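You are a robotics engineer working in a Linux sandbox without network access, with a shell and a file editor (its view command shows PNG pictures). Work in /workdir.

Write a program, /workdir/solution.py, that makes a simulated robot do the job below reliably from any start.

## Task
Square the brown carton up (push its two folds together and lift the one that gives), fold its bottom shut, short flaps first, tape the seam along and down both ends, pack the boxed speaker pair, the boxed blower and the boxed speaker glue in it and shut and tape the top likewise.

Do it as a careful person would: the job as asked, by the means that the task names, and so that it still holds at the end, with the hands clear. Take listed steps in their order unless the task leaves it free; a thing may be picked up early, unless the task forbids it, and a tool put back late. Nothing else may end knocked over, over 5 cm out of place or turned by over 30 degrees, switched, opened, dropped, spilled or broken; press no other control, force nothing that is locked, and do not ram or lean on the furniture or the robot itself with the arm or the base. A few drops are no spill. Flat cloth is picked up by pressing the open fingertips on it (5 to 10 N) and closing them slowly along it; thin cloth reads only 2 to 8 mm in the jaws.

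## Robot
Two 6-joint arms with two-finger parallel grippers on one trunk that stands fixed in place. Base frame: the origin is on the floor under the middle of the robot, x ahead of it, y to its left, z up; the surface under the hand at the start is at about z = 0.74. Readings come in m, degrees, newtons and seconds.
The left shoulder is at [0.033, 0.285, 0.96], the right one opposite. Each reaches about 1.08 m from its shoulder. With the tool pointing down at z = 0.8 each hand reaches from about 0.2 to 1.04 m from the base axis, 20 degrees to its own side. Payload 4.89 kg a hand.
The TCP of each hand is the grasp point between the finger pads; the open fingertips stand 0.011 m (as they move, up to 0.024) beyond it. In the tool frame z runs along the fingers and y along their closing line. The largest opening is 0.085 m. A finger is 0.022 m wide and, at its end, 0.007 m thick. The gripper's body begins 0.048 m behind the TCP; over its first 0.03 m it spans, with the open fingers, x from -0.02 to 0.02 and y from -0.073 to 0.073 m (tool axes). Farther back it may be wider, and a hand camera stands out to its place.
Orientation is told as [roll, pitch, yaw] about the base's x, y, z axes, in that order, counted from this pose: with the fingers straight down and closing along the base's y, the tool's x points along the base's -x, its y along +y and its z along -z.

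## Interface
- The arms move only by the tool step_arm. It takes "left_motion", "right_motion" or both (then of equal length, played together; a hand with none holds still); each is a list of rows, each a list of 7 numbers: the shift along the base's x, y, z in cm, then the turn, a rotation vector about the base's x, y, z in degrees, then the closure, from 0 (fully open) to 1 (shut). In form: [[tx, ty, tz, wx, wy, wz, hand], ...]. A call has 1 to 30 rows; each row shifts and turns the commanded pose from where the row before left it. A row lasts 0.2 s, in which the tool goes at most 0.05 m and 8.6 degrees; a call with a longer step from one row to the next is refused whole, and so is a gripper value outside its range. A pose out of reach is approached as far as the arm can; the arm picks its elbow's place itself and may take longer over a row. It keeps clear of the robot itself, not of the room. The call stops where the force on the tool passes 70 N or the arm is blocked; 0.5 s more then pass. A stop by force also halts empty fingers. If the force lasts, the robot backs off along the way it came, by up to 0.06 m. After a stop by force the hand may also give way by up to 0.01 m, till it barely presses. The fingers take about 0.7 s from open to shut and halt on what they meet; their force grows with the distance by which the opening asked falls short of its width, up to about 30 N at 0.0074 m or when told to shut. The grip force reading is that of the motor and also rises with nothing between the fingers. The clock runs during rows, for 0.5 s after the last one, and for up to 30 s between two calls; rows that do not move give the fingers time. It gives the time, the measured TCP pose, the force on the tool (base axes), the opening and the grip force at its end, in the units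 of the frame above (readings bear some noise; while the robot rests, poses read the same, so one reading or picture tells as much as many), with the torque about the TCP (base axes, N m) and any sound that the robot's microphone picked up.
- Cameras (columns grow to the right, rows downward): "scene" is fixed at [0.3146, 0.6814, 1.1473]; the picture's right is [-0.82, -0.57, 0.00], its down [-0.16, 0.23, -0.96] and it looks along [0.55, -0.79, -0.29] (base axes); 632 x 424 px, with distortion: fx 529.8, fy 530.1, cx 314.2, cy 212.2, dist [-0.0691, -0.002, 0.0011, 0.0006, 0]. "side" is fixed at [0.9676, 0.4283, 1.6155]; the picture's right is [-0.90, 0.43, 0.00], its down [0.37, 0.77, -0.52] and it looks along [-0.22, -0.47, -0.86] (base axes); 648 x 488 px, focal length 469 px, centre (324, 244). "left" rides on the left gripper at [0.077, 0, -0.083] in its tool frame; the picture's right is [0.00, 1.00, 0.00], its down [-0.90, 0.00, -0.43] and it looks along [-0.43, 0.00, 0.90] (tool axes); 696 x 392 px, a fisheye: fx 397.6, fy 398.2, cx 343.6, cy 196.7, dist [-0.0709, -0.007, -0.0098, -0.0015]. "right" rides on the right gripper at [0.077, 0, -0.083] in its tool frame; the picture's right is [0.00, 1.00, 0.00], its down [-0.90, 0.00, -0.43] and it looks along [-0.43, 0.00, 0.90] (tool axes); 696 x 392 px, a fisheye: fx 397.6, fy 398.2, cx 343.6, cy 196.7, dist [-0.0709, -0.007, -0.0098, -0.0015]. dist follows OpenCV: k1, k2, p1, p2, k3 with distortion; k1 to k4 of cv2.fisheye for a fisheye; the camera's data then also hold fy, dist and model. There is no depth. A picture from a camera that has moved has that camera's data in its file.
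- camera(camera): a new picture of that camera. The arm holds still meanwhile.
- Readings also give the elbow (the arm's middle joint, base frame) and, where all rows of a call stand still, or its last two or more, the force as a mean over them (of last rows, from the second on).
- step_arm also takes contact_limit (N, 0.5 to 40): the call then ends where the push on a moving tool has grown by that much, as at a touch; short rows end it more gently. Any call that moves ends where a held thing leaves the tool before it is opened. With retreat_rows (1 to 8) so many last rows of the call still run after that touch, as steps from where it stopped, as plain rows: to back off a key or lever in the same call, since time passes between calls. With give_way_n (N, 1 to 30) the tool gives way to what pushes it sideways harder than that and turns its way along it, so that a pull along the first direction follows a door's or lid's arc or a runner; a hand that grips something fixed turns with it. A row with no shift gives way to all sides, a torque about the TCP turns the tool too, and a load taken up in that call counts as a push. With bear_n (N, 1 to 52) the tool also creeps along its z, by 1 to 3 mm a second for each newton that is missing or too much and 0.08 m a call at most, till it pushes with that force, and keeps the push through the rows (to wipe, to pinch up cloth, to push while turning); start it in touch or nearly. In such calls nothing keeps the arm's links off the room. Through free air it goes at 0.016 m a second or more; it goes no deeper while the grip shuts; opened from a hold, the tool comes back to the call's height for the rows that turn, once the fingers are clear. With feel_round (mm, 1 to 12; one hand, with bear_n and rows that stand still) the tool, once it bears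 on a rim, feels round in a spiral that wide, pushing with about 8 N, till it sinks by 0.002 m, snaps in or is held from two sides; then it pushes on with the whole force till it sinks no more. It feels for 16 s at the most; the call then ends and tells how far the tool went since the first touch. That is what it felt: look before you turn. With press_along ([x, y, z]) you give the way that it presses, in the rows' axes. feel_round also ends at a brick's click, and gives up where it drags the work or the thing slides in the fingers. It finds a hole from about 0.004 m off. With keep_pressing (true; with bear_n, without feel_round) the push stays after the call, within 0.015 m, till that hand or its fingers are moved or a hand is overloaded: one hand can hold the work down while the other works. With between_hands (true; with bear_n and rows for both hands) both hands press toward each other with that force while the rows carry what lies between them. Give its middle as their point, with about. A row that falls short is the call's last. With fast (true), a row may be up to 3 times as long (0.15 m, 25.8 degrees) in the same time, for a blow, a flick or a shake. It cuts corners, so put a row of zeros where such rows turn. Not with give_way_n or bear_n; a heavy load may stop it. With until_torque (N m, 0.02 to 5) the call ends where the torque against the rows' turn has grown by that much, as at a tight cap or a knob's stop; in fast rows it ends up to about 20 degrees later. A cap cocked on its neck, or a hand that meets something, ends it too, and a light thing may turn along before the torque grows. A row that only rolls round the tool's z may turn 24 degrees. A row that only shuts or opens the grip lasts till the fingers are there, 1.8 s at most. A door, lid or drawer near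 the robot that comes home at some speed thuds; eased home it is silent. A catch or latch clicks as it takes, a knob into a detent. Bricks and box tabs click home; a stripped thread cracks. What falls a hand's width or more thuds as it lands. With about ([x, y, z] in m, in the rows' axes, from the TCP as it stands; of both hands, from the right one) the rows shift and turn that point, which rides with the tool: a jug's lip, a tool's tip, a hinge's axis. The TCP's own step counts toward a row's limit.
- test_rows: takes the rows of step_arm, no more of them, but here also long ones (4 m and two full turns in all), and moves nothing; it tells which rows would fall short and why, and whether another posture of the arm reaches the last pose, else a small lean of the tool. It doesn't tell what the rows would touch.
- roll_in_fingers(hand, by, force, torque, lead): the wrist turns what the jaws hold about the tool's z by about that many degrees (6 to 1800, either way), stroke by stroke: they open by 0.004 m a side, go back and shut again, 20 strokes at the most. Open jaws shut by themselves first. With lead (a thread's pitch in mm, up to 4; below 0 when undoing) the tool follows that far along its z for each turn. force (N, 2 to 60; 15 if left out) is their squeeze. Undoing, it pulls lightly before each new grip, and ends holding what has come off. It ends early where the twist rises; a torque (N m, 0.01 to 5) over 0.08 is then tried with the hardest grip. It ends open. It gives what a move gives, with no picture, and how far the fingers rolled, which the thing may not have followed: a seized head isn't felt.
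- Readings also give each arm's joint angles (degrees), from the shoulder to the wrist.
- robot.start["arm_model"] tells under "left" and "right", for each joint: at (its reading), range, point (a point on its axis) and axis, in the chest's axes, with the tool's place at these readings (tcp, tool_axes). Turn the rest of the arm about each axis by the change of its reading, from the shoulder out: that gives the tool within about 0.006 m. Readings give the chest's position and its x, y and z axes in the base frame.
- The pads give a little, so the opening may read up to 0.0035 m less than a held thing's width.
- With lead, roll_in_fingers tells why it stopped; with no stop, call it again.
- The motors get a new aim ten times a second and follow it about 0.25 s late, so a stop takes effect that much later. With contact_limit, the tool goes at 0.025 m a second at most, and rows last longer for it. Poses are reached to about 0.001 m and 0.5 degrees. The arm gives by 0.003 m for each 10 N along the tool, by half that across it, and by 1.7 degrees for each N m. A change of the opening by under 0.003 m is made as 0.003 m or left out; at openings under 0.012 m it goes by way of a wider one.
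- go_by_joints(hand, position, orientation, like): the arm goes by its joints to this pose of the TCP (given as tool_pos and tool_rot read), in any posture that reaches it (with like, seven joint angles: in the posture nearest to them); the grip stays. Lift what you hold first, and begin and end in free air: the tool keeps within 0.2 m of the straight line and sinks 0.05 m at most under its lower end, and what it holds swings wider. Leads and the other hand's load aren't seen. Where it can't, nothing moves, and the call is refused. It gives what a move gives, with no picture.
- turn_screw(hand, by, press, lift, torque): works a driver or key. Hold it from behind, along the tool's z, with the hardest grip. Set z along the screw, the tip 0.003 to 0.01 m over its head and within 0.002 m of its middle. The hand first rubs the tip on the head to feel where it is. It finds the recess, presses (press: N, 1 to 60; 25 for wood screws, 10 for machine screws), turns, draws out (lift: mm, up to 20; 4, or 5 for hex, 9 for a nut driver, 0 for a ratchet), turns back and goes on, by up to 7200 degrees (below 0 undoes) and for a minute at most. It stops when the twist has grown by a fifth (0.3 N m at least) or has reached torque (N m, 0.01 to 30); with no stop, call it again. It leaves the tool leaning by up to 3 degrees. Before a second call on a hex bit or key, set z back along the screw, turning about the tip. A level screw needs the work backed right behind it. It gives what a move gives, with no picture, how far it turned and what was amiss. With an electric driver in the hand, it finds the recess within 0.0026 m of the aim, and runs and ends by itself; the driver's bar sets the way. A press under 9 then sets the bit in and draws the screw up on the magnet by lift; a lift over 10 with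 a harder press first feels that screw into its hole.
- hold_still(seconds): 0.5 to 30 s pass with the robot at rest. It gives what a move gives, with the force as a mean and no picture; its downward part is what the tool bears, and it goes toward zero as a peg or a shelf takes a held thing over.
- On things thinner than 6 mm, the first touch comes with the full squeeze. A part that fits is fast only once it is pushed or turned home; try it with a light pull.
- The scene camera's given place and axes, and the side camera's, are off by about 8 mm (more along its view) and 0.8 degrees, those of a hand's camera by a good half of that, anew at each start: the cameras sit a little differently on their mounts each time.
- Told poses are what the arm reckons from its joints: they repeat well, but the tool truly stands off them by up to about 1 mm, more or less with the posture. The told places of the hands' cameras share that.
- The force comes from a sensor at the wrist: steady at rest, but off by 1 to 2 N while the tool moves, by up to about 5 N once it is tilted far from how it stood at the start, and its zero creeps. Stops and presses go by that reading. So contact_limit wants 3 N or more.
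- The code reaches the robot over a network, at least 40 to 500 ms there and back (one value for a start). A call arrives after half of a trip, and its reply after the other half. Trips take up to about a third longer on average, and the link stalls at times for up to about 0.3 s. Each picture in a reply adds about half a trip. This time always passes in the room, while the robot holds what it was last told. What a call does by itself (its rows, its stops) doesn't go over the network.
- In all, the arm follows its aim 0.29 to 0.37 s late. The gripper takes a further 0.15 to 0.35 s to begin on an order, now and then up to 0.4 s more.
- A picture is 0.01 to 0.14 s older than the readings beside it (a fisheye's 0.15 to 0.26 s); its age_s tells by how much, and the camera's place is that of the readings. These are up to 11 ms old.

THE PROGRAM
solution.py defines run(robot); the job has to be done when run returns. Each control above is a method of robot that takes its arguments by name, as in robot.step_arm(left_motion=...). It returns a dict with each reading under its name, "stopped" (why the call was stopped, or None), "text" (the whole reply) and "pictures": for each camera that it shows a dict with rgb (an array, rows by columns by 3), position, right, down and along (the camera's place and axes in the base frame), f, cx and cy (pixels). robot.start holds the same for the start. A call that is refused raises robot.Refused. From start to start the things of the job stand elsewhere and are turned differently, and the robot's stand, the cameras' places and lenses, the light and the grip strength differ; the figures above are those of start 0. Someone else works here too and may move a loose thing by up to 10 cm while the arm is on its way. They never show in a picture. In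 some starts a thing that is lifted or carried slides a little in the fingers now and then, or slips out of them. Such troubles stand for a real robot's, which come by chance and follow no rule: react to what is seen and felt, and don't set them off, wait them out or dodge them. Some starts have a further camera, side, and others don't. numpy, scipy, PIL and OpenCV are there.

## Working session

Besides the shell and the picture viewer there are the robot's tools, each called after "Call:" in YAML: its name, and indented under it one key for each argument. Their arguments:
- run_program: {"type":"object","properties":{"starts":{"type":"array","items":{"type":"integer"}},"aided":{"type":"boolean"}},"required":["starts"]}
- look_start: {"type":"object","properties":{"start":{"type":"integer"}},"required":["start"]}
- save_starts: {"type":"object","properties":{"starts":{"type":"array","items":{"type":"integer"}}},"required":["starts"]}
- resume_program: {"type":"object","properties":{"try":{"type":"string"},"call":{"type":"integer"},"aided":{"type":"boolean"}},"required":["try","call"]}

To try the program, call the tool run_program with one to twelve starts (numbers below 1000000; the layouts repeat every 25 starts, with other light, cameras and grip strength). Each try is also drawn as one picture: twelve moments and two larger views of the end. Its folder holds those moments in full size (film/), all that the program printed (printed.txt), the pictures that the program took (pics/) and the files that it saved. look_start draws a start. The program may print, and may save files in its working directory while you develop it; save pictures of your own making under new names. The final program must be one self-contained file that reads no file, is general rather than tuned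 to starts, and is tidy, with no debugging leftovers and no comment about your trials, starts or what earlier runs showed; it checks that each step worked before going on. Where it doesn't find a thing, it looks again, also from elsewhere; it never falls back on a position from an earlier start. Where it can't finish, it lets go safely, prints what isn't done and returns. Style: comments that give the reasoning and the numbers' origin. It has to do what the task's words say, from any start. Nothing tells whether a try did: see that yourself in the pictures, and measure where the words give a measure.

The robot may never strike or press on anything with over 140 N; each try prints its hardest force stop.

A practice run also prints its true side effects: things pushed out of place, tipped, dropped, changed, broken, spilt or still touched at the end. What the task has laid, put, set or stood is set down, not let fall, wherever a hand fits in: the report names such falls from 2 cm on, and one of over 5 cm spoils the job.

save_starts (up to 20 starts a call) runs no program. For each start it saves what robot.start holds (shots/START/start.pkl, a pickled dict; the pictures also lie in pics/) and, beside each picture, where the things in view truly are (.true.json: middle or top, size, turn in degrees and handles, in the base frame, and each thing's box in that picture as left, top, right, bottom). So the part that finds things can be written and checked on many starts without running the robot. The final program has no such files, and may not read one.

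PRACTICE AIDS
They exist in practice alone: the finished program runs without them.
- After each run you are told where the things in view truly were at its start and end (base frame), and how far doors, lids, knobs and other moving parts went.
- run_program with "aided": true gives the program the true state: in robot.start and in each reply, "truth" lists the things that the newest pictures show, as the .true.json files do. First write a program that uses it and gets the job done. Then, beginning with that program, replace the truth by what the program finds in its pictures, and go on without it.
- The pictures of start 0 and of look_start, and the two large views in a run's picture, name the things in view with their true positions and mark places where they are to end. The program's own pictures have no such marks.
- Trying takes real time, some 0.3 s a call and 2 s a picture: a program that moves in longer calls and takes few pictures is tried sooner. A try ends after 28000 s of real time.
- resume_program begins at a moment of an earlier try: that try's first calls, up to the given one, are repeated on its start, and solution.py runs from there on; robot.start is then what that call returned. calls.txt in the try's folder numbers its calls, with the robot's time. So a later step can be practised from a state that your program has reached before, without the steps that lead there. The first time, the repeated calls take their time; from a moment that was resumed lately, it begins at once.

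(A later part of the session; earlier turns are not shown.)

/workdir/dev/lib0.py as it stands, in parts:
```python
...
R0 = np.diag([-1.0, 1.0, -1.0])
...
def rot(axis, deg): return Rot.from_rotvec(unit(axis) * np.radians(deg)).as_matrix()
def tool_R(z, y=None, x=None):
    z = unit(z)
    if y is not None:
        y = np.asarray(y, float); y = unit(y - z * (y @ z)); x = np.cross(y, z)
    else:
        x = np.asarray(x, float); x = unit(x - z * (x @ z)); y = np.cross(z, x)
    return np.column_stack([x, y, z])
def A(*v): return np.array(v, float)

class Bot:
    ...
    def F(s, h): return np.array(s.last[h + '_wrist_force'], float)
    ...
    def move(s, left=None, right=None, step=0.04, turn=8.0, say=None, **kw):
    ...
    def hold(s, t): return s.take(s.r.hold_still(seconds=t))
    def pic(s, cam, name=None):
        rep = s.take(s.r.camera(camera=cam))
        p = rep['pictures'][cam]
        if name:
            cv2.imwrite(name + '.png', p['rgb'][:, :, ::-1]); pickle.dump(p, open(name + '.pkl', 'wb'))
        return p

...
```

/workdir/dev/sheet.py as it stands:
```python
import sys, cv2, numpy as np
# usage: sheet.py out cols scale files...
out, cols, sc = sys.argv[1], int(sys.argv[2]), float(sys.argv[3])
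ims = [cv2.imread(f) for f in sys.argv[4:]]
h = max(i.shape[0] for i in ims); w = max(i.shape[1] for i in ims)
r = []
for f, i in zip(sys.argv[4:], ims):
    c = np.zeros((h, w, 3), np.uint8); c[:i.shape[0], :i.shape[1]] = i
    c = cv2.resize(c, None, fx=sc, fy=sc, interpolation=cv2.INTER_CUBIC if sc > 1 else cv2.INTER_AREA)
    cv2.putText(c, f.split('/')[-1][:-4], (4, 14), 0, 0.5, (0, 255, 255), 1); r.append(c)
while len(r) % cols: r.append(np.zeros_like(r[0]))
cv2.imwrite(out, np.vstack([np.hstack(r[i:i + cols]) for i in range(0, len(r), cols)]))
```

Call:
resume_program:
  try: "016_start24"
  call: 36
  aided: true

```text
start 24: the program ran to its end; ended at 157 s after 35 calls; force stops 0; side effects: spares carton right is still touched; spares carton back is still touched; spares carton left is still touched; picture: runs/017_start24/film.png
truly, at the start (base frame, m): brown carton middle [0.704, -0.16, 0.742], turned -90.0 degrees; boxed speaker pair middle [0.946, -0.048, 0.755], turned -102.0 degrees; brown carton inside top [0.659, -0.16, 0.818], turned -90.0 degrees; boxed blower middle [0.713, 0.082, 0.755], turned -160.0 degrees; boxed speaker glue middle [0.812, 0.091, 0.758], turned -96.0 degrees; brown carton right bottom flap middle [0.619, -0.345, 0.744], turned to -0.0 degrees (shut 90.0, open 0.0); brown carton back bottom flap middle [0.615, -0.31, 0.751], turned to 0.0 degrees (shut 90.0, open 0.0); brown carton back wall middle [0.704, -0.31, 0.751], turned to 178.0 degrees (shut 90.0, open 0.0); brown carton back top flap middle [0.793, -0.31, 0.751], turned to 0.0 degrees (shut 90.0, open 0.0); red tape gun middle [0.818, -0.589, 0.769], turned 13.0 degrees; brown carton front bottom flap middle [0.615, -0.16, 0.742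], turned to 0.0 degrees (shut 90.0, open 0.0); brown carton left bottom flap middle [0.619, -0.125, 0.748], turned to 0.0 degrees (shut 90.0, open 0.0); brown carton left wall middle [0.704, -0.125, 0.748], turned to 2.0 degrees (shut 90.0, open 0.0); brown carton front top flap middle [0.793, -0.16, 0.742], turned to 0.0 degrees (shut 90.0, open 0.0); brown carton left top flap middle [0.789, -0.125, 0.748], turned to 0.0 degrees (shut 90.0, open 0.0)
truly, at the end (base frame, m): brown carton middle [0.707, -0.177, 0.742], turned -90.0 degrees; boxed speaker pair middle [0.946, -0.048, 0.755], turned -102.0 degrees; brown carton inside top [0.662, -0.177, 0.818], turned -90.0 degrees; boxed blower middle [0.713, 0.085, 0.755], turned -161.0 degrees; boxed speaker glue middle [0.812, 0.091, 0.758], turned -96.0 degrees; brown carton left wall middle [0.707, -0.069, 0.819], turned to 87.1 degrees (shut 90.0, open 0.0); brown carton right wall middle [0.707, -0.292, 0.819], turned to 87.1 degrees (shut 90.0, open 0.0); brown carton left bottom flap middle [0.622, -0.069, 0.819], turned to 0.0 degrees (shut 90.0, open 0.0); brown carton left top flap middle [0.792, -0.069, 0.819], turned to 0.0 degrees (shut 90.0, open 0.0); brown carton right bottom flap middle [0.622, -0.292, 0.818], turned to -0.0 degrees (shut 90.0, open 0.0); brown carton back wall middle [0.707, -0.184, 0.895], turned to 92.9 degrees (shut 90.0, open 0.0); brown carton right top flap middle [0.792, -0.292, 0.818], turned to -0.0 degrees (shut 90.0, open 0.0); brown carton back bottom flap middle [0.618, -0.184, 0.895], turned to 0.0 degrees (shut 90.0, open 0.0); brown carton back top flap middle [0.796, -0.184, 0.895], turned to 0.0 degrees (shut 90.0, open 0.0); brown carton front bottom flap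 middle [0.618, -0.177, 0.742], turned to 0.1 degrees (shut 90.0, open 0.0); brown carton front top flap middle [0.796, -0.177, 0.742], turned to 0.0 degrees (shut 90.0, open 0.0)
truly, parts that move: brown carton right bottom flap turns from 90 (shut) to 0 (open) degrees: -0 at the start, -0 to -0 on the way, -0 at the end; brown carton back bottom flap turns from 90 (shut) to 0 (open) degrees: 0 at the start, 0 to 0 on the way, 0 at the end; brown carton back wall turns from 90 (shut) to 0 (open) degrees: 178 at the start, 45 to 178 on the way, 92.9 at the end; brown carton back top flap turns from 90 (shut) to 0 (open) degrees: 0 at the start, 0 to 0 on the way, 0 at the end; brown carton front bottom flap turns from 90 (shut) to 0 (open) degrees: 0 at the start, 0 to 0.1 on the way, 0.1 at the end; brown carton left bottom flap turns from 90 (shut) to 0 (open) degrees: 0 at the start, 0 to 0 on the way, 0 at the end; brown carton left wall turns from 90 (shut) to 0 (open) degrees: 2 at the start, 2 to 135 on the way, 87.1 at the end; brown carton front top flap turns from 90 (shut) to 0 (open) degrees: 0 at the start, 0 to 0.1 on the way, 0 at the end
] L=[0.0284 0.7655] R=[-0.22    0.8952]
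V120   a=120.2 c=[-0.161, 0.742] FL=[0.1 0.6] FR=[1.  5.6] L=[0.0284 0.7655] R=[-0.2055  0.8885]
V90    a=112.3 c=[-0.162, 0.742] FL=[0.2 1. ] FR=[0.  2.4] L=[0.0283 0.7655] R=[-0.2247  0.8963]
V80    a=77.8 c=[-0.161, 0.742] FL=[0.7 1.7] FR=[-0.6  0.7] L=[0.0284 0.7655] R=[-0.3097  0.899 ]
free   a=64.2 c=[-0.161, 0.742] FL=[0.1 0.9] FR=[0.3 0.9] L=[0.0283 0.7655] R=[-0.3565  0.9265]
seat   a=64.3 c=[-0.16, 0.742] FL=[2.5 1.6] FR=[-1.7  3.7] L=[-0.028  0.766] R=[-0.3383  0.8854]
V95    a=97.5 c=[-0.166, 0.742] FL=[1.3 1.1] FR=[-0.8  2.9] L=[-0.0282  0.7656] R=[-0.2667  0.9027]
V102   a=105.0 c=[-0.167, 0.742] FL=[3.1 0.1] FR=[-4.2  2.6] L=[-0.0276  0.7655] R=[-0.2491  0.9005]
away   a=105.1 c=[-0.167, 0.742] FL=[0.  1.5] FR=[-1.6  2.6] L=[0.0314 0.766 ] R=[-0.2482  0.9003]
V110   a=113.2 c=[-0.165, 0.742] FL=[0.4 1.3] FR=[-1.3  1.5] L=[0.0312 0.7658] R=[-0.226   0.8958]
V119   a=121.4 c=[-0.164, 0.742] FL=[0.2 1.3] FR=[-1.2  2.4] L=[0.0312 0.7657] R=[-0.2054  0.8877]
V128   a=129.3 c=[-0.163, 0.743] FL=[6.2 0.1] FR=[-6.3  5.1] L=[0.0327 0.766 ] R=[-0.1878  0.8791]
V90    a=92.2 c=[-0.163, 0.742] FL=[0.2 0.9] FR=[-0.2  5.6] L=[0.031 0.766] R=[-0.2795  0.9025]
V80    a=80.1 c=[-0.163, 0.742] FL=[0.5 0.8] FR=[0.4 1.9] L=[0.031  0.7659] R=[-0.3069  0.8997]
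free   a=75.7 c=[-0.163, 0.742] FL=[0.2 1. ] FR=[0.5 0.6] L=[0.031  0.7659] R=[-0.3533  0.9271]
seat   a=76.8 c=[-0.165, 0.742] FL=[4.  1.3] FR=[-1.5  5.1] L=[-0.0303  0.7664] R=[-0.3164  0.8967]
V95    a=98.2 c=[-0.169, 0.742] FL=[1.3 0.9] FR=[-1.5  1.1] L=[-0.0308  0.7659] R=[-0.2681  0.9031]
V102   a=105.1 c=[-0.169, 0.742] FL=[4.3 0.6] FR=[-4.6  0.6] L=[-0.0297  0.7658] R=[-0.2505  0.9007]
away   a=104.8 c=[-0.167, 0.742] FL=[0.4 0.8] FR=[-1.6  1.2] L=[0.0292 0.7658] R=[-0.2496  0.9008]
V113   a=115.3 c=[-0.166, 0.742] FL=[0.3 0.9] FR=[-1.8  1.8] L=[0.0293 0.7658] R=[-0.2222  0.8941]
V124   a=125.6 c=[-0.164, 0.742] FL=[0.4 0.9] FR=[-1.3  2.2] L=[0.0293 0.7657] R=[-0.197   0.8825]
V135   a=135.0 c=[-0.166, 0.746] FL=[14.4 -1.8] FR=[-19.1  15.5] L=[0.034  0.7654] R=[-0.18    0.8734]
V90    a=127.0 c=[-0.165, 0.742] FL=[0.9 1.5] FR=[-0.6  1.8] L=[0.0291 0.7657] R=[-0.1962  0.8832]
V80    a=85.8 c=[-0.173, 0.742] FL=[0.4 1.2] FR=[0.1 2.3] L=[0.0292 0.7656] R=[-0.3092  0.8997]
free   a=85.6 c=[-0.173, 0.742] FL=[0.5 1.1] FR=[0.4 0.1] L=[0.0292 0.7656] R=[-0.356  0.927]
seat   a=87.1 c=[-0.177, 0.742] FL=[2.3 1. ] FR=[-0.6  2.5] L=[-0.0403  0.7658] R=[-0.3032  0.9012]
```

```bash
cd /workdir/dev; cat > e9.py <<'EOF'
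def run(robot):
    b = Bot(robot)
    b.move(right=[(b.P('right') - 0.08 * b.R('right')[:, 2],)], left=[(b.P('left') + A(0, 0.02, 0.12),)])
    b.pic('side')
    c = A(*b.truth['brown carton']['centre'])
    def st(tag, f):
        b.hold(0.5)
        T = b.truth
        print('%-8s flap=%.1f wall=%.1f c=%s FR=%s FL=%s' % (tag, T['brown carton ' + f + ' flap']['now'], T['brown carton left wall']['now'], T['brown carton']['centre'], b.F('right'), b.F('left')))
    RL = rot(X, -30) @ rot(Z, -90) @ R0; tip = A(0, 0, 0.0245)
    p = A(c[0], c[1] + 0.07, 0.896)
    b.move(left=[(A(c[0], 0.02, 0.96), RL, 1), (p + 0.02 * Z - RL @ tip,)], right=[(A(0.75, -0.35, 1.0), R0, 1)])
    b.move(left=[(p + 0.002 * Z - RL @ tip,)], step=0.004, say='pin')
    # right top flap, inward
    hinge = A(c[0] + 0.047, c[1] - 0.11, 0.83)
    def pose(a, r=0.06, out=0.003):
        t = np.radians(a); d = A(np.cos(t), np.sin(t), 0); n = A(np.sin(t), -np.cos(t), 0)
        R = tool_R(-n * 0.75 - Z * 0.66 if a < 60 else -A(0.866, -0.5, 0) * 0.75 - Z * 0.66, x=Z)
        return hinge + r * d + n * (out + 0.007) - R @ tip, R
    # left-right short flap at the robot's side instead: easier to reach
    hinge = A(c[0] - 0.047, c[1] - 0.11, 0.825)
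    def pose(a, r=0.06, out=0.003):
        t = np.radians(a); d = A(-np.cos(t), np.sin(t), 0); n = A(-np.sin(t), -np.cos(t), 0)
        h = np.radians(np.clip(a + 30, 30, 90)); R = tool_R(A(np.sin(h), np.cos(h), -0.15), x=Z)
        return hinge + r * d + n * (out + 0.004) - R @ tip, R
    P = pose(0, out=0.03)
    b.move(right=[(P[0] + A(-0.05, -0.05, 0.1), P[1]), P], say='near')
    f = 'right bottom'
    st('free', f)
    for a in (0, 15, 30, 45, 60, 75, 90):
        b.move(right=[pose(a)], step=0.01); st('in%d' % a, f)
    b.move(right=[pose(a) for a in (75, 60, 45, 30)], step=0.01); st('back', f)
    b.move(right=[pose(a) for a in (45, 60, 75, 90)], step=0.01)
    for a in (105, 120, 135, 150):
        b.move(right=[pose(a)], step=0.01); st('in%d' % a, f)
    b.pic('side', 'a')
    b.move(right=[pose(a) for a in (135, 120, 105, 90, 75, 60, 45)], step=0.01); st('back', f)
    b.pic('side', 'b')
EOF
cat lib0.py kin.py cam.py gun.py e9.py > ../solution.py; tail -1 ../runs/017_start24/calls.txt
```

```text
71 156.7 s step_arm
```

Call:
resume_program:
  try: "017_start24"
  call: 71
  aided: true

```text
start 24: the program ran to its end; ended at 202 s after 35 calls; force stops 0; side effects: spares carton back is still touched; picture: runs/018_start24/film.png
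truly, at the start (base frame, m): brown carton middle [0.704, -0.16, 0.742], turned -90.0 degrees; boxed speaker pair middle [0.946, -0.048, 0.755], turned -102.0 degrees; brown carton inside top [0.659, -0.16, 0.818], turned -90.0 degrees; boxed blower middle [0.713, 0.082, 0.755], turned -160.0 degrees; boxed speaker glue middle [0.812, 0.091, 0.758], turned -96.0 degrees; brown carton right bottom flap middle [0.619, -0.345, 0.744], turned to -0.0 degrees (shut 90.0, open 0.0); brown carton back bottom flap middle [0.615, -0.31, 0.751], turned to 0.0 degrees (shut 90.0, open 0.0); brown carton back wall middle [0.704, -0.31, 0.751], turned to 178.0 degrees (shut 90.0, open 0.0); brown carton back top flap middle [0.793, -0.31, 0.751], turned to 0.0 degrees (shut 90.0, open 0.0); red tape gun middle [0.818, -0.589, 0.769], turned 13.0 degrees; brown carton front bottom flap middle [0.615, -0.16, 0.742], turned to 0.0 degrees (shut 90.0, open 0.0); brown carton left bottom flap middle [0.619, -0.125, 0.748], turned to 0.0 degrees (shut 90.0, open 0.0); brown carton left wall middle [0.704, -0.125, 0.748], turned to 2.0 degrees (shut 90.0, open 0.0); brown carton front top flap middle [0.793, -0.16, 0.742], turned to 0.0 degrees (shut 90.0, open 0.0); brown carton left top flap middle [0.789, -0.125, 0.748], turned to 0.0 degrees (shut 90.0, open 0.0)
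truly, at the end (base frame, m): brown carton middle [0.739, -0.152, 0.742], turned -72.0 degrees; boxed speaker pair middle [0.946, -0.048, 0.755], turned -102.0 degrees; brown carton inside top [0.697, -0.166, 0.818], turned -72.0 degrees; boxed blower middle [0.713, 0.085, 0.755], turned -161.0 degrees; boxed speaker glue middle [0.812, 0.091, 0.758], turned -96.0 degrees; brown carton back wall middle [0.744, -0.165, 0.895], turned to 95.4 degrees (shut 90.0, open 0.0); brown carton back bottom flap middle [0.659, -0.192, 0.896], turned to -1.2 degrees (shut 90.0, open 0.0); brown carton right bottom flap middle [0.694, -0.27, 0.82], turned to 32.6 degrees (shut 90.0, open 0.0); brown carton left wall middle [0.708, -0.052, 0.818], turned to 84.6 degrees (shut 90.0, open 0.0); brown carton front bottom flap middle [0.655, -0.179, 0.742], turned to 0.1 degrees (shut 90.0, open 0.0); brown carton back top flap middle [0.828, -0.139, 0.895], turned to 0.0 degrees (shut 90.0, open 0.0); brown carton left bottom flap middle [0.627, -0.078, 0.818], turned to 0.0 degrees (shut 90.0, open 0.0); brown carton left top flap middle [0.789, -0.027, 0.819], turned to 0.0 degrees (shut 90.0, open 0.0); brown carton right wall middle [0.775, -0.265, 0.818], turned to 84.6 degrees (shut 90.0, open 0.0); brown carton front top flap middle [0.824, -0.125, 0.742], turned to 0.1 degrees (shut 90.0, open 0.0); brown carton right top flap middle [0.856, -0.24, 0.818], turned to -0.0 degrees (shut 90.0, open 0.0)
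truly, parts that move: brown carton right bottom flap turns from 90 (shut) to 0 (open) degrees: -0 at the start, -0 to 59.8 on the way, 32.6 at the end; brown carton back bottom flap turns from 90 (shut) to 0 (open) degrees: 0 at the start, -4 to 0 on the way, -1.2 at the end; brown carton back wall turns from 90 (shut) to 0 (open) degrees: 178 at the start, 45 to 178 on the way, 95.4 at the end; brown carton back top flap turns from 90 (shut) to 0 (open) degrees: 0 at the start, 0 to 0 on the way, 0 at the end; brown carton front bottom flap turns from 90 (shut) to 0 (open) degrees: 0 at the start, 0 to 0.1 on the way, 0.1 at the end; brown carton left bottom flap turns from 90 (shut) to 0 (open) degrees: 0 at the start, 0 to 0 on the way, 0 at the end; brown carton left wall turns from 90 (shut) to 0 (open) degrees: 2 at the start, 2 to 135 on the way, 84.6 at the end; brown carton front top flap turns from 90 (shut) to 0 (open) degrees: 0 at the start, 0 to 0.1 on the way, 0.1 at the end
pin t=162.0 stopped:  left p=[0.707, -0.0951, 0.9224] r=[0.1, -30.3, -90.2] F=[-0.9, -0.9, 8.2] w=0.0000 g=17
near t=167.1 stopped:  right p=[0.5876, -0.3414, 0.8283] r=[0.0, 81.6, -119.8] F=[-0.5, 1.5, 0.1] w=0.0000 g=19
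free     flap=-0.0 wall=86.9 c=[0.707, -0.177, 0.742] FR=[0.1 1.1 0.1] FL=[-1.2 -0.3  8.8]
in0      flap=3.5 wall=86.9 c=[0.707, -0.177, 0.742] FR=[ 0.2 -0.3  0.9] FL=[-1.2  0.4  8.7]
in15     flap=14.1 wall=86.3 c=[0.706, -0.174, 0.742] FR=[-2.3 -2.6 -1.8] FL=[1.4 1.6 8.3]
in30     flap=28.1 wall=85.9 c=[0.706, -0.173, 0.742] FR=[-2.5 -2.8 -0.6] FL=[1.7 1.6 8.1]
in45     flap=31.5 wall=85.4 c=[0.707, -0.173, 0.742] FR=[-3.  -2.9 -2.3] FL=[2.3 1.5 8. ]
SHORT right [ 0.6   -0.239  0.829] [ 0.5904 -0.2723  0.8307]
in60     flap=34.7 wall=85.0 c=[0.708, -0.172, 0.742] FR=[-2.8 -3.1 -2.9] FL=[2.4 1.6 7.9]
SHORT right [ 0.613 -0.231  0.829] [ 0.5942 -0.2681  0.8305]
in75     flap=39.3 wall=84.8 c=[0.709, -0.17, 0.742] FR=[-3.2 -2.5 -1.8] FL=[2.5 1.4 8.2]
SHORT right [ 0.629 -0.227  0.829] [ 0.6117 -0.2496  0.8307]
in90     flap=56.4 wall=85.2 c=[0.714, -0.167, 0.742] FR=[-5.  -3.6 -2. ] FL=[1.4 3.4 7.8]
SHORT right [ 0.584 -0.275  0.829] [ 0.6121 -0.2462  0.83  ]
back     flap=57.9 wall=85.4 c=[0.714, -0.167, 0.742] FR=[-4.2 -3.9 -0.6] FL=[1.  3.2 7.9]
SHORT right [ 0.629 -0.227  0.829] [ 0.6061 -0.2482  0.8304]
SHORT right [ 0.645 -0.227  0.829] [ 0.613  -0.246   0.8295]
in105    flap=56.2 wall=85.1 c=[0.717, -0.166, 0.742] FR=[-5.3 -1.9 -0.6] FL=[2.1 2.4 7.8]
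SHORT right [ 0.66  -0.232  0.829] [ 0.632  -0.2416  0.8291]
in120    flap=59.8 wall=85.1 c=[0.727, -0.16, 0.742] FR=[-4.1 -1.8 -2. ] FL=[1.3 3.1 7.8]
in135    flap=59.8 wall=85.0 c=[0.737, -0.154, 0.742] FR=[-4.9 -0.8  0.1] FL=[2.2 2.2 7.5]
in150    flap=57.5 wall=84.9 c=[0.739, -0.153, 0.742] FR=[-3.5  0.2 -2.1] FL=[2.  1.6 7.5]
back     flap=32.6 wall=84.6 c=[0.739, -0.152, 0.742] FR=[-1.7  1.2 -1.3] FL=[1.8 0.1 7.3]
```

```bash
cd /workdir/dev; cat > ops.py <<'EOF'
def tip_len(w): return 0.0245 - 0.0135 * (w / 0.085) ** 2.2
def clo(w): return 1 - w / 0.085
def show(b, tag):
    T = b.truth; c = T['brown carton']
    def n(k): return '%4.0f' % T['brown carton ' + k]['now'] if 'brown carton ' + k in T else '   ?'
    print('%-7s c=%s y%.0f t%.0f w%s b%s%s%s%s t%s%s%s%s FL%s FR%s' % (tag, c['centre'], c['yaw'], c['tilt'], n('left wall'),
          *[n(s + ' ' + e + ' flap') for e in ('bottom', 'top') for s in ('left', 'right', 'front', 'back')], b.F('left').round(0), b.F('right').round(0)))
def both(b, poses, **kw):
    """poses: list of {'left': (p,R,g), 'right': ...}; rows are kept in step"""
    L, Rr = [], []
    cur = dict(b.cmd); step = kw.get('step', 0.04); turn = kw.get('turn', 8.0)
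    for P in poses:
        n = 1
        for h in P:
            n = max(n, math.ceil(np.linalg.norm(P[h][0] - cur[h][0]) / step), math.ceil(np.degrees(Rot.from_matrix(P[h][1] @ cur[h][1].T).magnitude()) / turn))
            cur[h] = P[h]
        L.append(tuple(P['left']) + (n,)); Rr.append(tuple(P['right']) + (n,))
    return b.move(left=L, right=Rr, **kw)
def tip_over(b, c0, c1, half, top, lam=50, p0=50):
    w = 0.06
    def pose(c, pitch, gap):
        out = {}
        for h, s in (('left', 1), ('right', -1)):
            R = rot(Y, -pitch) @ rot(X, -s * lam) @ rot(Z, -90 * s) @ R0
            out[h] = (c + s * (half + gap) * Y - R @ A(-0.011, 0, tip_len(w)), R, clo(w))
        return out
    both(b, [pose(c0 + 0.15 * Z, p0, 0.04), pose(c0, p0, 0.02)])
    both(b, [pose(c0, p0, 0.0)], step=0.005); show(b, 'touch')
    gap = 0
    for i in range(5):
        f = (b.F('left')[1] - b.F('right')[1]) / 2
        if f > 7: break
        gap -= max(0.0007, (9 - f) / 6000)
        both(b, [pose(c0, p0, gap)], step=0.005)
    show(b, 'squeeze'); print(gap)
    up = A(c0[0], c0[1], top); dn = A(c1[0], c1[1], top)
    both(b, [pose(up, p0, gap)], step=0.02); show(b, 'up')
    both(b, [pose(up + (dn - up) * k, p0 - 90 * k, gap) for k in np.linspace(0, 1, 16)[1:]]); show(b, 'turned')
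    both(b, [pose(c1 + 0.01 * Z, p0 - 90, gap)], step=0.015)
    both(b, [pose(c1, p0 - 90, gap)], step=0.004); show(b, 'down')
    both(b, [pose(c1, p0 - 90, 0.01)], step=0.005)
    both(b, [pose(c1, p0 - 90, 0.04), pose(c1 + 0.15 * Z, 0, 0.08)]); show(b, 'free')
EOF
cat > e10.py <<'EOF'
def run(robot):
    b = Bot(robot)
    b.move(right=[(b.P('right') - 0.08 * b.R('right')[:, 2],)], left=[(b.P('left') + A(0, 0.02, 0.12),)])
    b.pic('side')
    c = A(*b.truth['brown carton']['centre'])
    c0 = A(c[0], c[1] - 0.003, 0.818); c1 = A(0.72, -0.15, 0.867)
    tip_over(b, c0, c1, 0.113, 0.905)
    b.pic('side', 'a'); b.pic('scene', 'b')
    for k, v in b.truth.items(): print(k, v.get('centre'))
EOF
cat lib0.py kin.py cam.py gun.py ops.py e10.py > ../solution.py
```

```text
(no output)
```

Call:
resume_program:
  try: "017_start24"
  call: 71
  aided: true

```text
start 24: the program ran to its end; ended at 179 s after 14 calls; force stops 0; side effects: none; picture: runs/019_start24/film.png
truly, at the start (base frame, m): brown carton middle [0.704, -0.16, 0.742], turned -90.0 degrees; boxed speaker pair middle [0.946, -0.048, 0.755], turned -102.0 degrees; brown carton inside top [0.659, -0.16, 0.818], turned -90.0 degrees; boxed blower middle [0.713, 0.082, 0.755], turned -160.0 degrees; boxed speaker glue middle [0.812, 0.091, 0.758], turned -96.0 degrees; brown carton right bottom flap middle [0.619, -0.345, 0.744], turned to -0.0 degrees (shut 90.0, open 0.0); brown carton back bottom flap middle [0.615, -0.31, 0.751], turned to 0.0 degrees (shut 90.0, open 0.0); brown carton back wall middle [0.704, -0.31, 0.751], turned to 178.0 degrees (shut 90.0, open 0.0); brown carton back top flap middle [0.793, -0.31, 0.751], turned to 0.0 degrees (shut 90.0,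 open 0.0); red tape gun middle [0.818, -0.589, 0.769], turned 13.0 degrees; brown carton front bottom flap middle [0.615, -0.16, 0.742], turned to 0.0 degrees (shut 90.0, open 0.0); brown carton left bottom flap middle [0.619, -0.125, 0.748], turned to 0.0 degrees (shut 90.0, open 0.0); brown carton left wall middle [0.704, -0.125, 0.748], turned to 2.0 degrees (shut 90.0, open 0.0); brown carton front top flap middle [0.793, -0.16, 0.742], turned to 0.0 degrees (shut 90.0, open 0.0); brown carton left top flap middle [0.789, -0.125, 0.748], turned to 0.0 degrees (shut 90.0, open 0.0)
truly, at the end (base frame, m): brown carton middle [0.643, -0.149, 0.866], turned -90.0 degrees; boxed speaker pair middle [0.946, -0.048, 0.755], turned -102.0 degrees; brown carton inside top [0.72, -0.148, 0.911], turned -90.0 degrees; boxed blower middle [0.713, 0.085, 0.755], turned -161.0 degrees; boxed speaker glue middle [0.812, 0.091, 0.758], turned -96.0 degrees; brown carton right bottom flap middle [0.721, -0.261, 0.951], turned to -0.0 degrees (shut 90.0, open 0.0); brown carton left bottom flap middle [0.72, -0.037, 0.951], turned to 0.0 degrees (shut 90.0, open 0.0); brown carton right wall middle [0.721, -0.261, 0.866], turned to 89.2 degrees (shut 90.0, open 0.0); brown carton left wall middle [0.72, -0.037, 0.866], turned to 89.2 degrees (shut 90.0, open 0.0); brown carton back bottom flap middle [0.797, -0.15, 0.955], turned to 0.0 degrees (shut 90.0, open 0.0); brown carton front bottom flap middle [0.643, -0.149, 0.955], turned to 0.1 degrees (shut 90.0, open 0.0); brown carton right top flap middle [0.721, -0.261, 0.782], turned to -0.0 degrees (shut 90.0, open 0.0); brown carton left top flap middle [0.72, -0.037, 0.782], turned to 0.0 degrees (shut 90.0, open 0.0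); brown carton back wall middle [0.797, -0.15, 0.866], turned to 90.8 degrees (shut 90.0, open 0.0); brown carton back top flap middle [0.797, -0.15, 0.778], turned to 0.5 degrees (shut 90.0, open 0.0); brown carton front top flap middle [0.643, -0.149, 0.778], turned to 0.0 degrees (shut 90.0, open 0.0)
truly, parts that move: brown carton right bottom flap turns from 90 (shut) to 0 (open) degrees: -0 at the start, -0 to -0 on the way, -0 at the end; brown carton back bottom flap turns from 90 (shut) to 0 (open) degrees: 0 at the start, 0 to 0 on the way, 0 at the end; brown carton back wall turns from 90 (shut) to 0 (open) degrees: 178 at the start, 90.3 to 178 on the way, 90.8 at the end; brown carton back top flap turns from 90 (shut) to 0 (open) degrees: 0 at the start, 0 to 0.5 on the way, 0.5 at the end; brown carton front bottom flap turns from 90 (shut) to 0 (open) degrees: 0 at the start, 0 to 0.1 on the way, 0.1 at the end; brown carton left bottom flap turns from 90 (shut) to 0 (open) degrees: 0 at the start, 0 to 0 on the way, 0 at the end; brown carton left wall turns from 90 (shut) to 0 (open) degrees: 2 at the start, 2 to 89.7 on the way, 89.2 at the end; brown carton front top flap turns from 90 (shut) to 0 (open) degrees: 0 at the start, 0 to 0 on the way, 0 at the end
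touch   c=[0.707, -0.179, 0.742] y-90 t0 w  90 b   0  -0   0   0 t   0  -0   0   0 FL[-0.  5.  1.] FR[ 1. -4. -1.]
squeeze c=[0.707, -0.179, 0.742] y-90 t0 w  90 b   0  -0   0   0 t   0  -0   0   0 FL[-0.  9.  2.] FR[ 1. -8. -1.]
-0.0014
up      c=[0.707, -0.179, 0.829] y-90 t0 w  90 b   0  -0   0   0 t   0  -0   0   0 FL[0. 9. 1.] FR[ 0. -8. -1.]
turned  c=[0.643, -0.148, 0.905] y-90 t90 w  89 b   0  -0   0   0 t   0  -0   0   0 FL[0. 7. 1.] FR[ 1. -4.  2.]
down    c=[0.644, -0.149, 0.868] y-90 t90 w  90 b   0  -0   0   0 t   0  -0   0   0 FL[-0.  8.  2.] FR[ 0. -5.  5.]
free    c=[0.643, -0.149, 0.866] y-90 t90 w  89 b   0  -0   0   0 t   0  -0   0   0 FL[-0.  1.  1.] FR[1. 0. 1.]
brown carton [0.643, -0.149, 0.866]
boxed speaker pair [0.946, -0.048, 0.755]
boxed blower [0.713, 0.085, 0.755]
boxed speaker glue [0.812, 0.091, 0.758]
brown carton left wall [0.72, -0.037, 0.866]
brown carton right wall [0.721, -0.261, 0.866]
brown carton left bottom flap [0.72, -0.037, 0.951]
brown carton left top flap [0.72, -0.037, 0.782]
brown carton right bottom flap [0.721, -0.261, 0.951]
brown carton back wall [0.797, -0.15, 0.866]
brown carton right top flap [0.721, -0.261, 0.782]
brown carton back bottom flap [0.797, -0.15, 0.955]
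brown carton back top flap [0.797, -0.15, 0.778]
brown carton front bottom flap [0.643, -0.149, 0.955]
brown carton front top flap [0.643, -0.149, 0.778]
red tape gun [0.818, -0.589, 0.769]
brown carton inside None
```

```bash
cd /workdir/dev; cat >> ops.py <<'EOF'
def centre_of(b):
    T = b.truth
    return (A(*T['brown carton left wall']['centre']) + A(*T['brown carton right wall']['centre'])) / 2
def swivel(b, c0, c1):
    R = rot(Z, 90) @ R0; top = 0.74 + 0.253
    p = A(c0[0] - 0.0765, c0[1], top - 0.008)
    b.move(left=[(p + 0.08 * Z, R, 0.5), (p, R)], right=[(A(0.6, -0.42, 1.05), R0)])
    b.move(left=[(None, None, 1.0, 5)]); show(b, 'pinch')
    wps = []
    for k in np.linspace(0, 1, 15)[1:]:
        Q = rot(Z, -90 * k); c = c0 + (c1 - c0) * k
        wps.append((c + Q @ (p - c0), Q @ R))
    b.move(left=wps); show(b, 'swivel')
    b.move(left=[(None, None, 0.5, 4), (b.P('left') + 0.08 * Z,)]); show(b, 'free')
TIP = A(0, 0, 0.0245)
def short_flaps(b, c, rim):
    def pose(a, gap=0.0, r=0.06):
        out = {}; t = np.radians(a)
        for h, s in (('left', 1), ('right', -1)):
            R = rot(X, -s * 22) @ rot(Y, s * 12) @ rot(Z, -90 * s) @ R0
            d = A(-s * np.sin(t), 0, np.cos(t)); n = A(s * np.cos(t), 0, np.sin(t))
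            tip = A(c[0] + s * 0.11, c[1], rim) + r * d + n * (0.003 + gap + 0.008 * np.cos(t) + 0.004 * np.sin(t))
            out[h] = (tip - R @ TIP, R, 1.0)
        return out
    P = pose(0, 0.02)
    both(b, [{h: (v[0] + 0.07 * Z, v[1], 1.0) for h, v in P.items()}, P])
    for a in (0, 20, 40, 60, 75, 90):
        both(b, [pose(a - 10 if a else 0), pose(a)], step=0.008); show(b, 'S%d' % a)
    b.pic('side', 's90')
    both(b, [pose(a) for a in (80, 70, 60, 50, 40, 30)], step=0.01)
    both(b, [pose(20, 0.03, 0.12)]); show(b, 'rel')
    for h, s in (('left', 1), ('right', -1)):
        o = 'right' if s > 0 else 'left'
        b.move(**{o: [(A(0.6, -0.12 - s * 0.3, 1.08), R0)]})
        def one(a, r=0.06):
            t = np.radians(a); d = A(-s * np.sin(t), 0, np.cos(t)); n = A(s * np.cos(t), 0, np.sin(t))
            return A(c[0] + s * 0.11, c[1], rim) + r * d + n * (0.003 + 0.011 * abs(np.cos(t))) - R0 @ TIP, R0
        b.move(**{h: [(one(50)[0] + 0.08 * Z, R0), (one(50)[0] + 0.01 * Z, R0)]})
        b.move(**{h: [one(a) for a in (50, 60, 70, 80, 90)]}, step=0.01); show(b, 'O90')
        for a in (110, 125, 135, 145):
            b.move(**{h: [one(a - 7), one(a)]}, step=0.01); show(b, 'O%d' % a)
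        b.move(**{h: [one(a) for a in (135, 120, 105, 90, 75)] + [(one(75)[0] + 0.1 * Z,)]}, step=0.02); show(b, 'rel')
EOF
cat > e10.py <<'EOF'
def run(robot):
    b = Bot(robot)
    b.pic('side')
    c1 = A(0.73, -0.12, 0.866)
    swivel(b, centre_of(b), c1)
    b.pic('side')
    short_flaps(b, centre_of(b), 0.866 + 0.047)
    b.move(right=[(A(0.6, -0.42, 1.08), R0)])
    b.pic('side', 'a')
EOF
cat lib0.py kin.py cam.py gun.py ops.py e10.py > ../solution.py; tail -1 ../runs/019_start24/calls.txt
```

```text
85 178.4 s camera
```

Call:
resume_program:
  try: "019_start24"
  call: 85
  aided: true

```text
start 24: the program ran to its end; ended at 239 s after 35 calls; force stops 0; side effects: none; picture: runs/020_start24/film.png
truly, at the start (base frame, m): brown carton middle [0.704, -0.16, 0.742], turned -90.0 degrees; boxed speaker pair middle [0.946, -0.048, 0.755], turned -102.0 degrees; brown carton inside top [0.659, -0.16, 0.818], turned -90.0 degrees; boxed blower middle [0.713, 0.082, 0.755], turned -160.0 degrees; boxed speaker glue middle [0.812, 0.091, 0.758], turned -96.0 degrees; brown carton right bottom flap middle [0.619, -0.345, 0.744], turned to -0.0 degrees (shut 90.0, open 0.0); brown carton back bottom flap middle [0.615, -0.31, 0.751], turned to 0.0 degrees (shut 90.0, open 0.0); brown carton back wall middle [0.704, -0.31, 0.751], turned to 178.0 degrees (shut 90.0, open 0.0); brown carton back top flap middle [0.793, -0.31, 0.751], turned to 0.0 degrees (shut 90.0, open 0.0); red tape gun middle [0.818, -0.589, 0.769], turned 13.0 degrees; brown carton front bottom flap middle [0.615, -0.16, 0.742], turned to 0.0 degrees (shut 90.0, open 0.0); brown carton left bottom flap middle [0.619, -0.125, 0.748], turned to 0.0 degrees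 (shut 90.0, open 0.0); brown carton left wall middle [0.704, -0.125, 0.748], turned to 2.0 degrees (shut 90.0, open 0.0); brown carton front top flap middle [0.793, -0.16, 0.742], turned to 0.0 degrees (shut 90.0, open 0.0); brown carton left top flap middle [0.789, -0.125, 0.748], turned to 0.0 degrees (shut 90.0, open 0.0)
truly, at the end (base frame, m): brown carton middle [0.69, -0.127, 0.866], turned -81.0 degrees; boxed speaker pair middle [0.946, -0.048, 0.755], turned -102.0 degrees; boxed blower middle [0.713, 0.085, 0.755], turned -161.0 degrees; boxed speaker glue middle [0.812, 0.091, 0.758], turned -96.0 degrees; brown carton right bottom flap middle [0.783, -0.243, 0.951], turned to -0.0 degrees (shut 90.0, open 0.0); brown carton left bottom flap middle [0.751, -0.022, 0.951], turned to 0.0 degrees (shut 90.0, open 0.0); brown carton front bottom flap middle [0.691, -0.127, 0.955], turned to 0.7 degrees (shut 90.0, open 0.0); brown carton right wall middle [0.783, -0.243, 0.866], turned to 77.1 degrees (shut 90.0, open 0.0); brown carton left wall middle [0.751, -0.022, 0.866], turned to 77.1 degrees (shut 90.0, open 0.0); brown carton right top flap middle [0.783, -0.243, 0.782], turned to -0.0 degrees (shut 90.0, open 0.0); brown carton back bottom flap middle [0.845, -0.137, 0.955], turned to -1.3 degrees (shut 90.0, open 0.0); brown carton left top flap middle [0.751, -0.022, 0.782], turned to 0.0 degrees (shut 90.0, open 0.0); red tape gun middle [0.818, -0.589, 0.769], turned 13.0 degrees; brown carton back wall middle [0.844, -0.137, 0.866], turned to 102.9 degrees (shut 90.0, open 0.0); brown carton front top flap middle [0.69, -0.127, 0.778], turned to -0.4 degrees (shut 90.0, open 0.0)
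truly, parts that move: brown carton right bottom flap turns from 90 (shut) to 0 (open) degrees: -0 at the start, -0 to -0 on the way, -0 at the end; brown carton back bottom flap turns from 90 (shut) to 0 (open) degrees: 0 at the start, -1.4 to 0 on the way, -1.3 at the end; brown carton back wall turns from 90 (shut) to 0 (open) degrees: 178 at the start, 90.3 to 178 on the way, 102.9 at the end; brown carton back top flap turns from 90 (shut) to 0 (open) degrees: 0 at the start, 0 to 1.8 on the way, 1.3 at the end; brown carton front bottom flap turns from 90 (shut) to 0 (open) degrees: 0 at the start, 0 to 1.5 on the way, 0.7 at the end; brown carton left bottom flap turns from 90 (shut) to 0 (open) degrees: 0 at the start, 0 to 0 on the way, 0 at the end; brown carton left wall turns from 90 (shut) to 0 (open) degrees: 2 at the start, 2 to 89.7 on the way, 77.1 at the end; brown carton front top flap turns from 90 (shut) to 0 (open) degrees: 0 at the start, -1.5 to 0 on the way, -0.4 at the end
HORT right [ 0.635 -0.158  0.989] [ 0.6049 -0.2999  1.027 ]
S40     c=[0.643, -0.149, 0.866] y-90 t90 w  89 b   0  -0   0   0 t   0  -0   0   0 FL[-0.  1.  1.] FR[ 0. -1. -0.]
SHORT left [ 0.789 -0.14   0.974] [ 0.7486 -0.0983  1.0475]
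SHORT right [ 0.652 -0.158  0.974] [ 0.6187 -0.25    1.0126]
S60     c=[0.643, -0.149, 0.866] y-90 t90 w  89 b   0  -0   0   0 t   0  -0   0   0 FL[0. 1. 1.] FR[ 0. -1. -1.]
SHORT left [ 0.78  -0.14   0.959] [ 0.767  -0.1206  1.0018]
SHORT right [ 0.661 -0.158  0.959] [ 0.6423 -0.1899  0.9845]
S75     c=[0.655, -0.139, 0.866] y-85 t90 w  82 b   0  -0   1   0 t   0  -0   0   1 FL[0. 0. 1.] FR[ 1. -2. -1.]
S90     c=[0.687, -0.132, 0.868] y-79 t91 w  77 b   0  -0   1  -1 t   0  -0  -2   2 FL[-0.  1.  3.] FR[ 1. -1. -0.]
SHORT left [ 0.816 -0.14   0.993] [ 0.7751 -0.1358  0.9651]
SHORT right [ 0.625 -0.158  0.993] [ 0.6614 -0.1581  0.965 ]
SHORT left [ 0.834 -0.14   1.062] [ 0.7758 -0.1349  0.9679]
SHORT right [ 0.607 -0.158  1.062] [ 0.6422 -0.1583  0.9978]
rel     c=[0.686, -0.133, 0.866] y-79 t90 w  77 b   0  -0   1  -1 t   0  -0  -1   2 FL[0. 0. 0.] FR[ 1. -1. -0.]
O90     c=[0.686, -0.133, 0.866] y-79 t90 w  77 b   0  -0   1  -1 t   0  -0  -1   2 FL[-0.  0.  1.] FR[ 0. -1. -0.]
O110    c=[0.686, -0.133, 0.866] y-79 t90 w  77 b   0  -0   1  -1 t   0  -0  -1   2 FL[-0.  0.  0.] FR[-0. -1.  0.]
O125    c=[0.686, -0.133, 0.866] y-79 t90 w  77 b   0  -0   1  -1 t   0  -0  -1   2 FL[-0.  0.  1.] FR[ 0. -1. -0.]
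O135    c=[0.686, -0.133, 0.866] y-79 t90 w  77 b   0  -0   1  -1 t   0  -0  -1   2 FL[-0.  0.  1.] FR[-0. -1.  0.]
O145    c=[0.687, -0.132, 0.868] y-79 t91 w  77 b   0  -0   1  -1 t   0  -0  -1   2 FL[-1.  0.  1.] FR[ 0. -1.  0.]
rel     c=[0.687, -0.13, 0.866] y-80 t90 w  77 b   0  -0   1  -1 t   0  -0  -1   2 FL[0. 0. 0.] FR[ 0. -1.  0.]
O90     c=[0.689, -0.129, 0.866] y-81 t90 w  77 b   0  -0   2  -1 t   0  -0  -1   2 FL[-0.  0.  0.] FR[-1. -1.  0.]
O110    c=[0.69, -0.128, 0.866] y-81 t90 w  77 b   0  -0   2  -1 t   0  -0  -1   2 FL[-0.  0.  0.] FR[ 0. -1.  0.]
O125    c=[0.69, -0.128, 0.866] y-81 t90 w  77 b   0  -0   2  -1 t   0  -0  -1   2 FL[-0.  0.  0.] FR[-0. -0. -0.]
O135    c=[0.688, -0.128, 0.866] y-81 t90 w  77 b   0  -0   1  -1 t   0  -0  -0   1 FL[-0.  0.  0.] FR[ 0. -1. 11.]
O145    c=[0.685, -0.129, 0.866] y-81 t88 w  77 b   0  -0   1  -1 t   0  -0  -0   1 FL[-0.  0.  0.] FR[ 1. -6. 24.]
rel     c=[0.69, -0.127, 0.866] y-81 t90 w  77 b   0  -0   1  -1 t   0  -0  -0   1 FL[-0.  0.  0.] FR[ 0. -0. -0.]
```

```bash
cd /workdir; head -12 runs/020_start24/printed.txt | cut -c1-200; cat runs/020_start24/calls.txt | tail -36 | head -10; python dev/sheet.py tmp/a.png 2 1.0 runs/020_start24/{s90,a}.png runs/019_start24/{a,b}.png
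```

```text
SHORT left [ 0.644 -0.149  0.985] [ 0.6804 -0.0481  1.0442]
pinch   c=[0.643, -0.149, 0.866] y-90 t90 w  89 b   0  -0   0   0 t   0  -0   0   0 FL[0. 1. 1.] FR[ 0. -1. -0.]
SHORT left [ 0.73  -0.043  0.985] [ 0.6795 -0.0502  1.0433]
swivel  c=[0.643, -0.149, 0.866] y-90 t90 w  89 b   0  -0   0   0 t   0  -0   0   0 FL[-0.  1.  1.] FR[-0. -0.  0.]
free    c=[0.643, -0.149, 0.866] y-90 t90 w  89 b   0  -0   0   0 t   0  -0   0   0 FL[0. 1. 0.] FR[ 0. -0. -0.]
SHORT left [ 0.867 -0.14   0.995] [ 0.688  -0.0543  1.1197]
SHORT right [ 0.574 -0.158  0.995] [ 0.5981 -0.3991  1.0508]
SHORT left [ 0.841 -0.137  0.999] [ 0.7018 -0.062   1.1065]
SHORT right [ 0.595 -0.166  0.997] [ 0.5979 -0.3676  1.0437]
S0      c=[0.643, -0.149, 0.866] y-90 t90 w  89 b   0  -0   0   0 t   0  -0   0   0 FL[0. 1. 1.] FR[ 0. -1. -0.]
SHORT left [ 0.826 -0.14   0.996] [ 0.7111 -0.0673  1.0981]
SHORT right [ 0.615 -0.158  0.996] [ 0.5981 -0.3442  1.0387]
85 178.4 s camera
86 178.6 s camera
87 182.0 s step_arm
88 184.7 s step_arm
89 185.6 s step_arm
90 188.3 s step_arm
91 188.4 s camera
92 190.0 s step_arm
93 191.5 s step_arm
94 193.4 s step_arm
```

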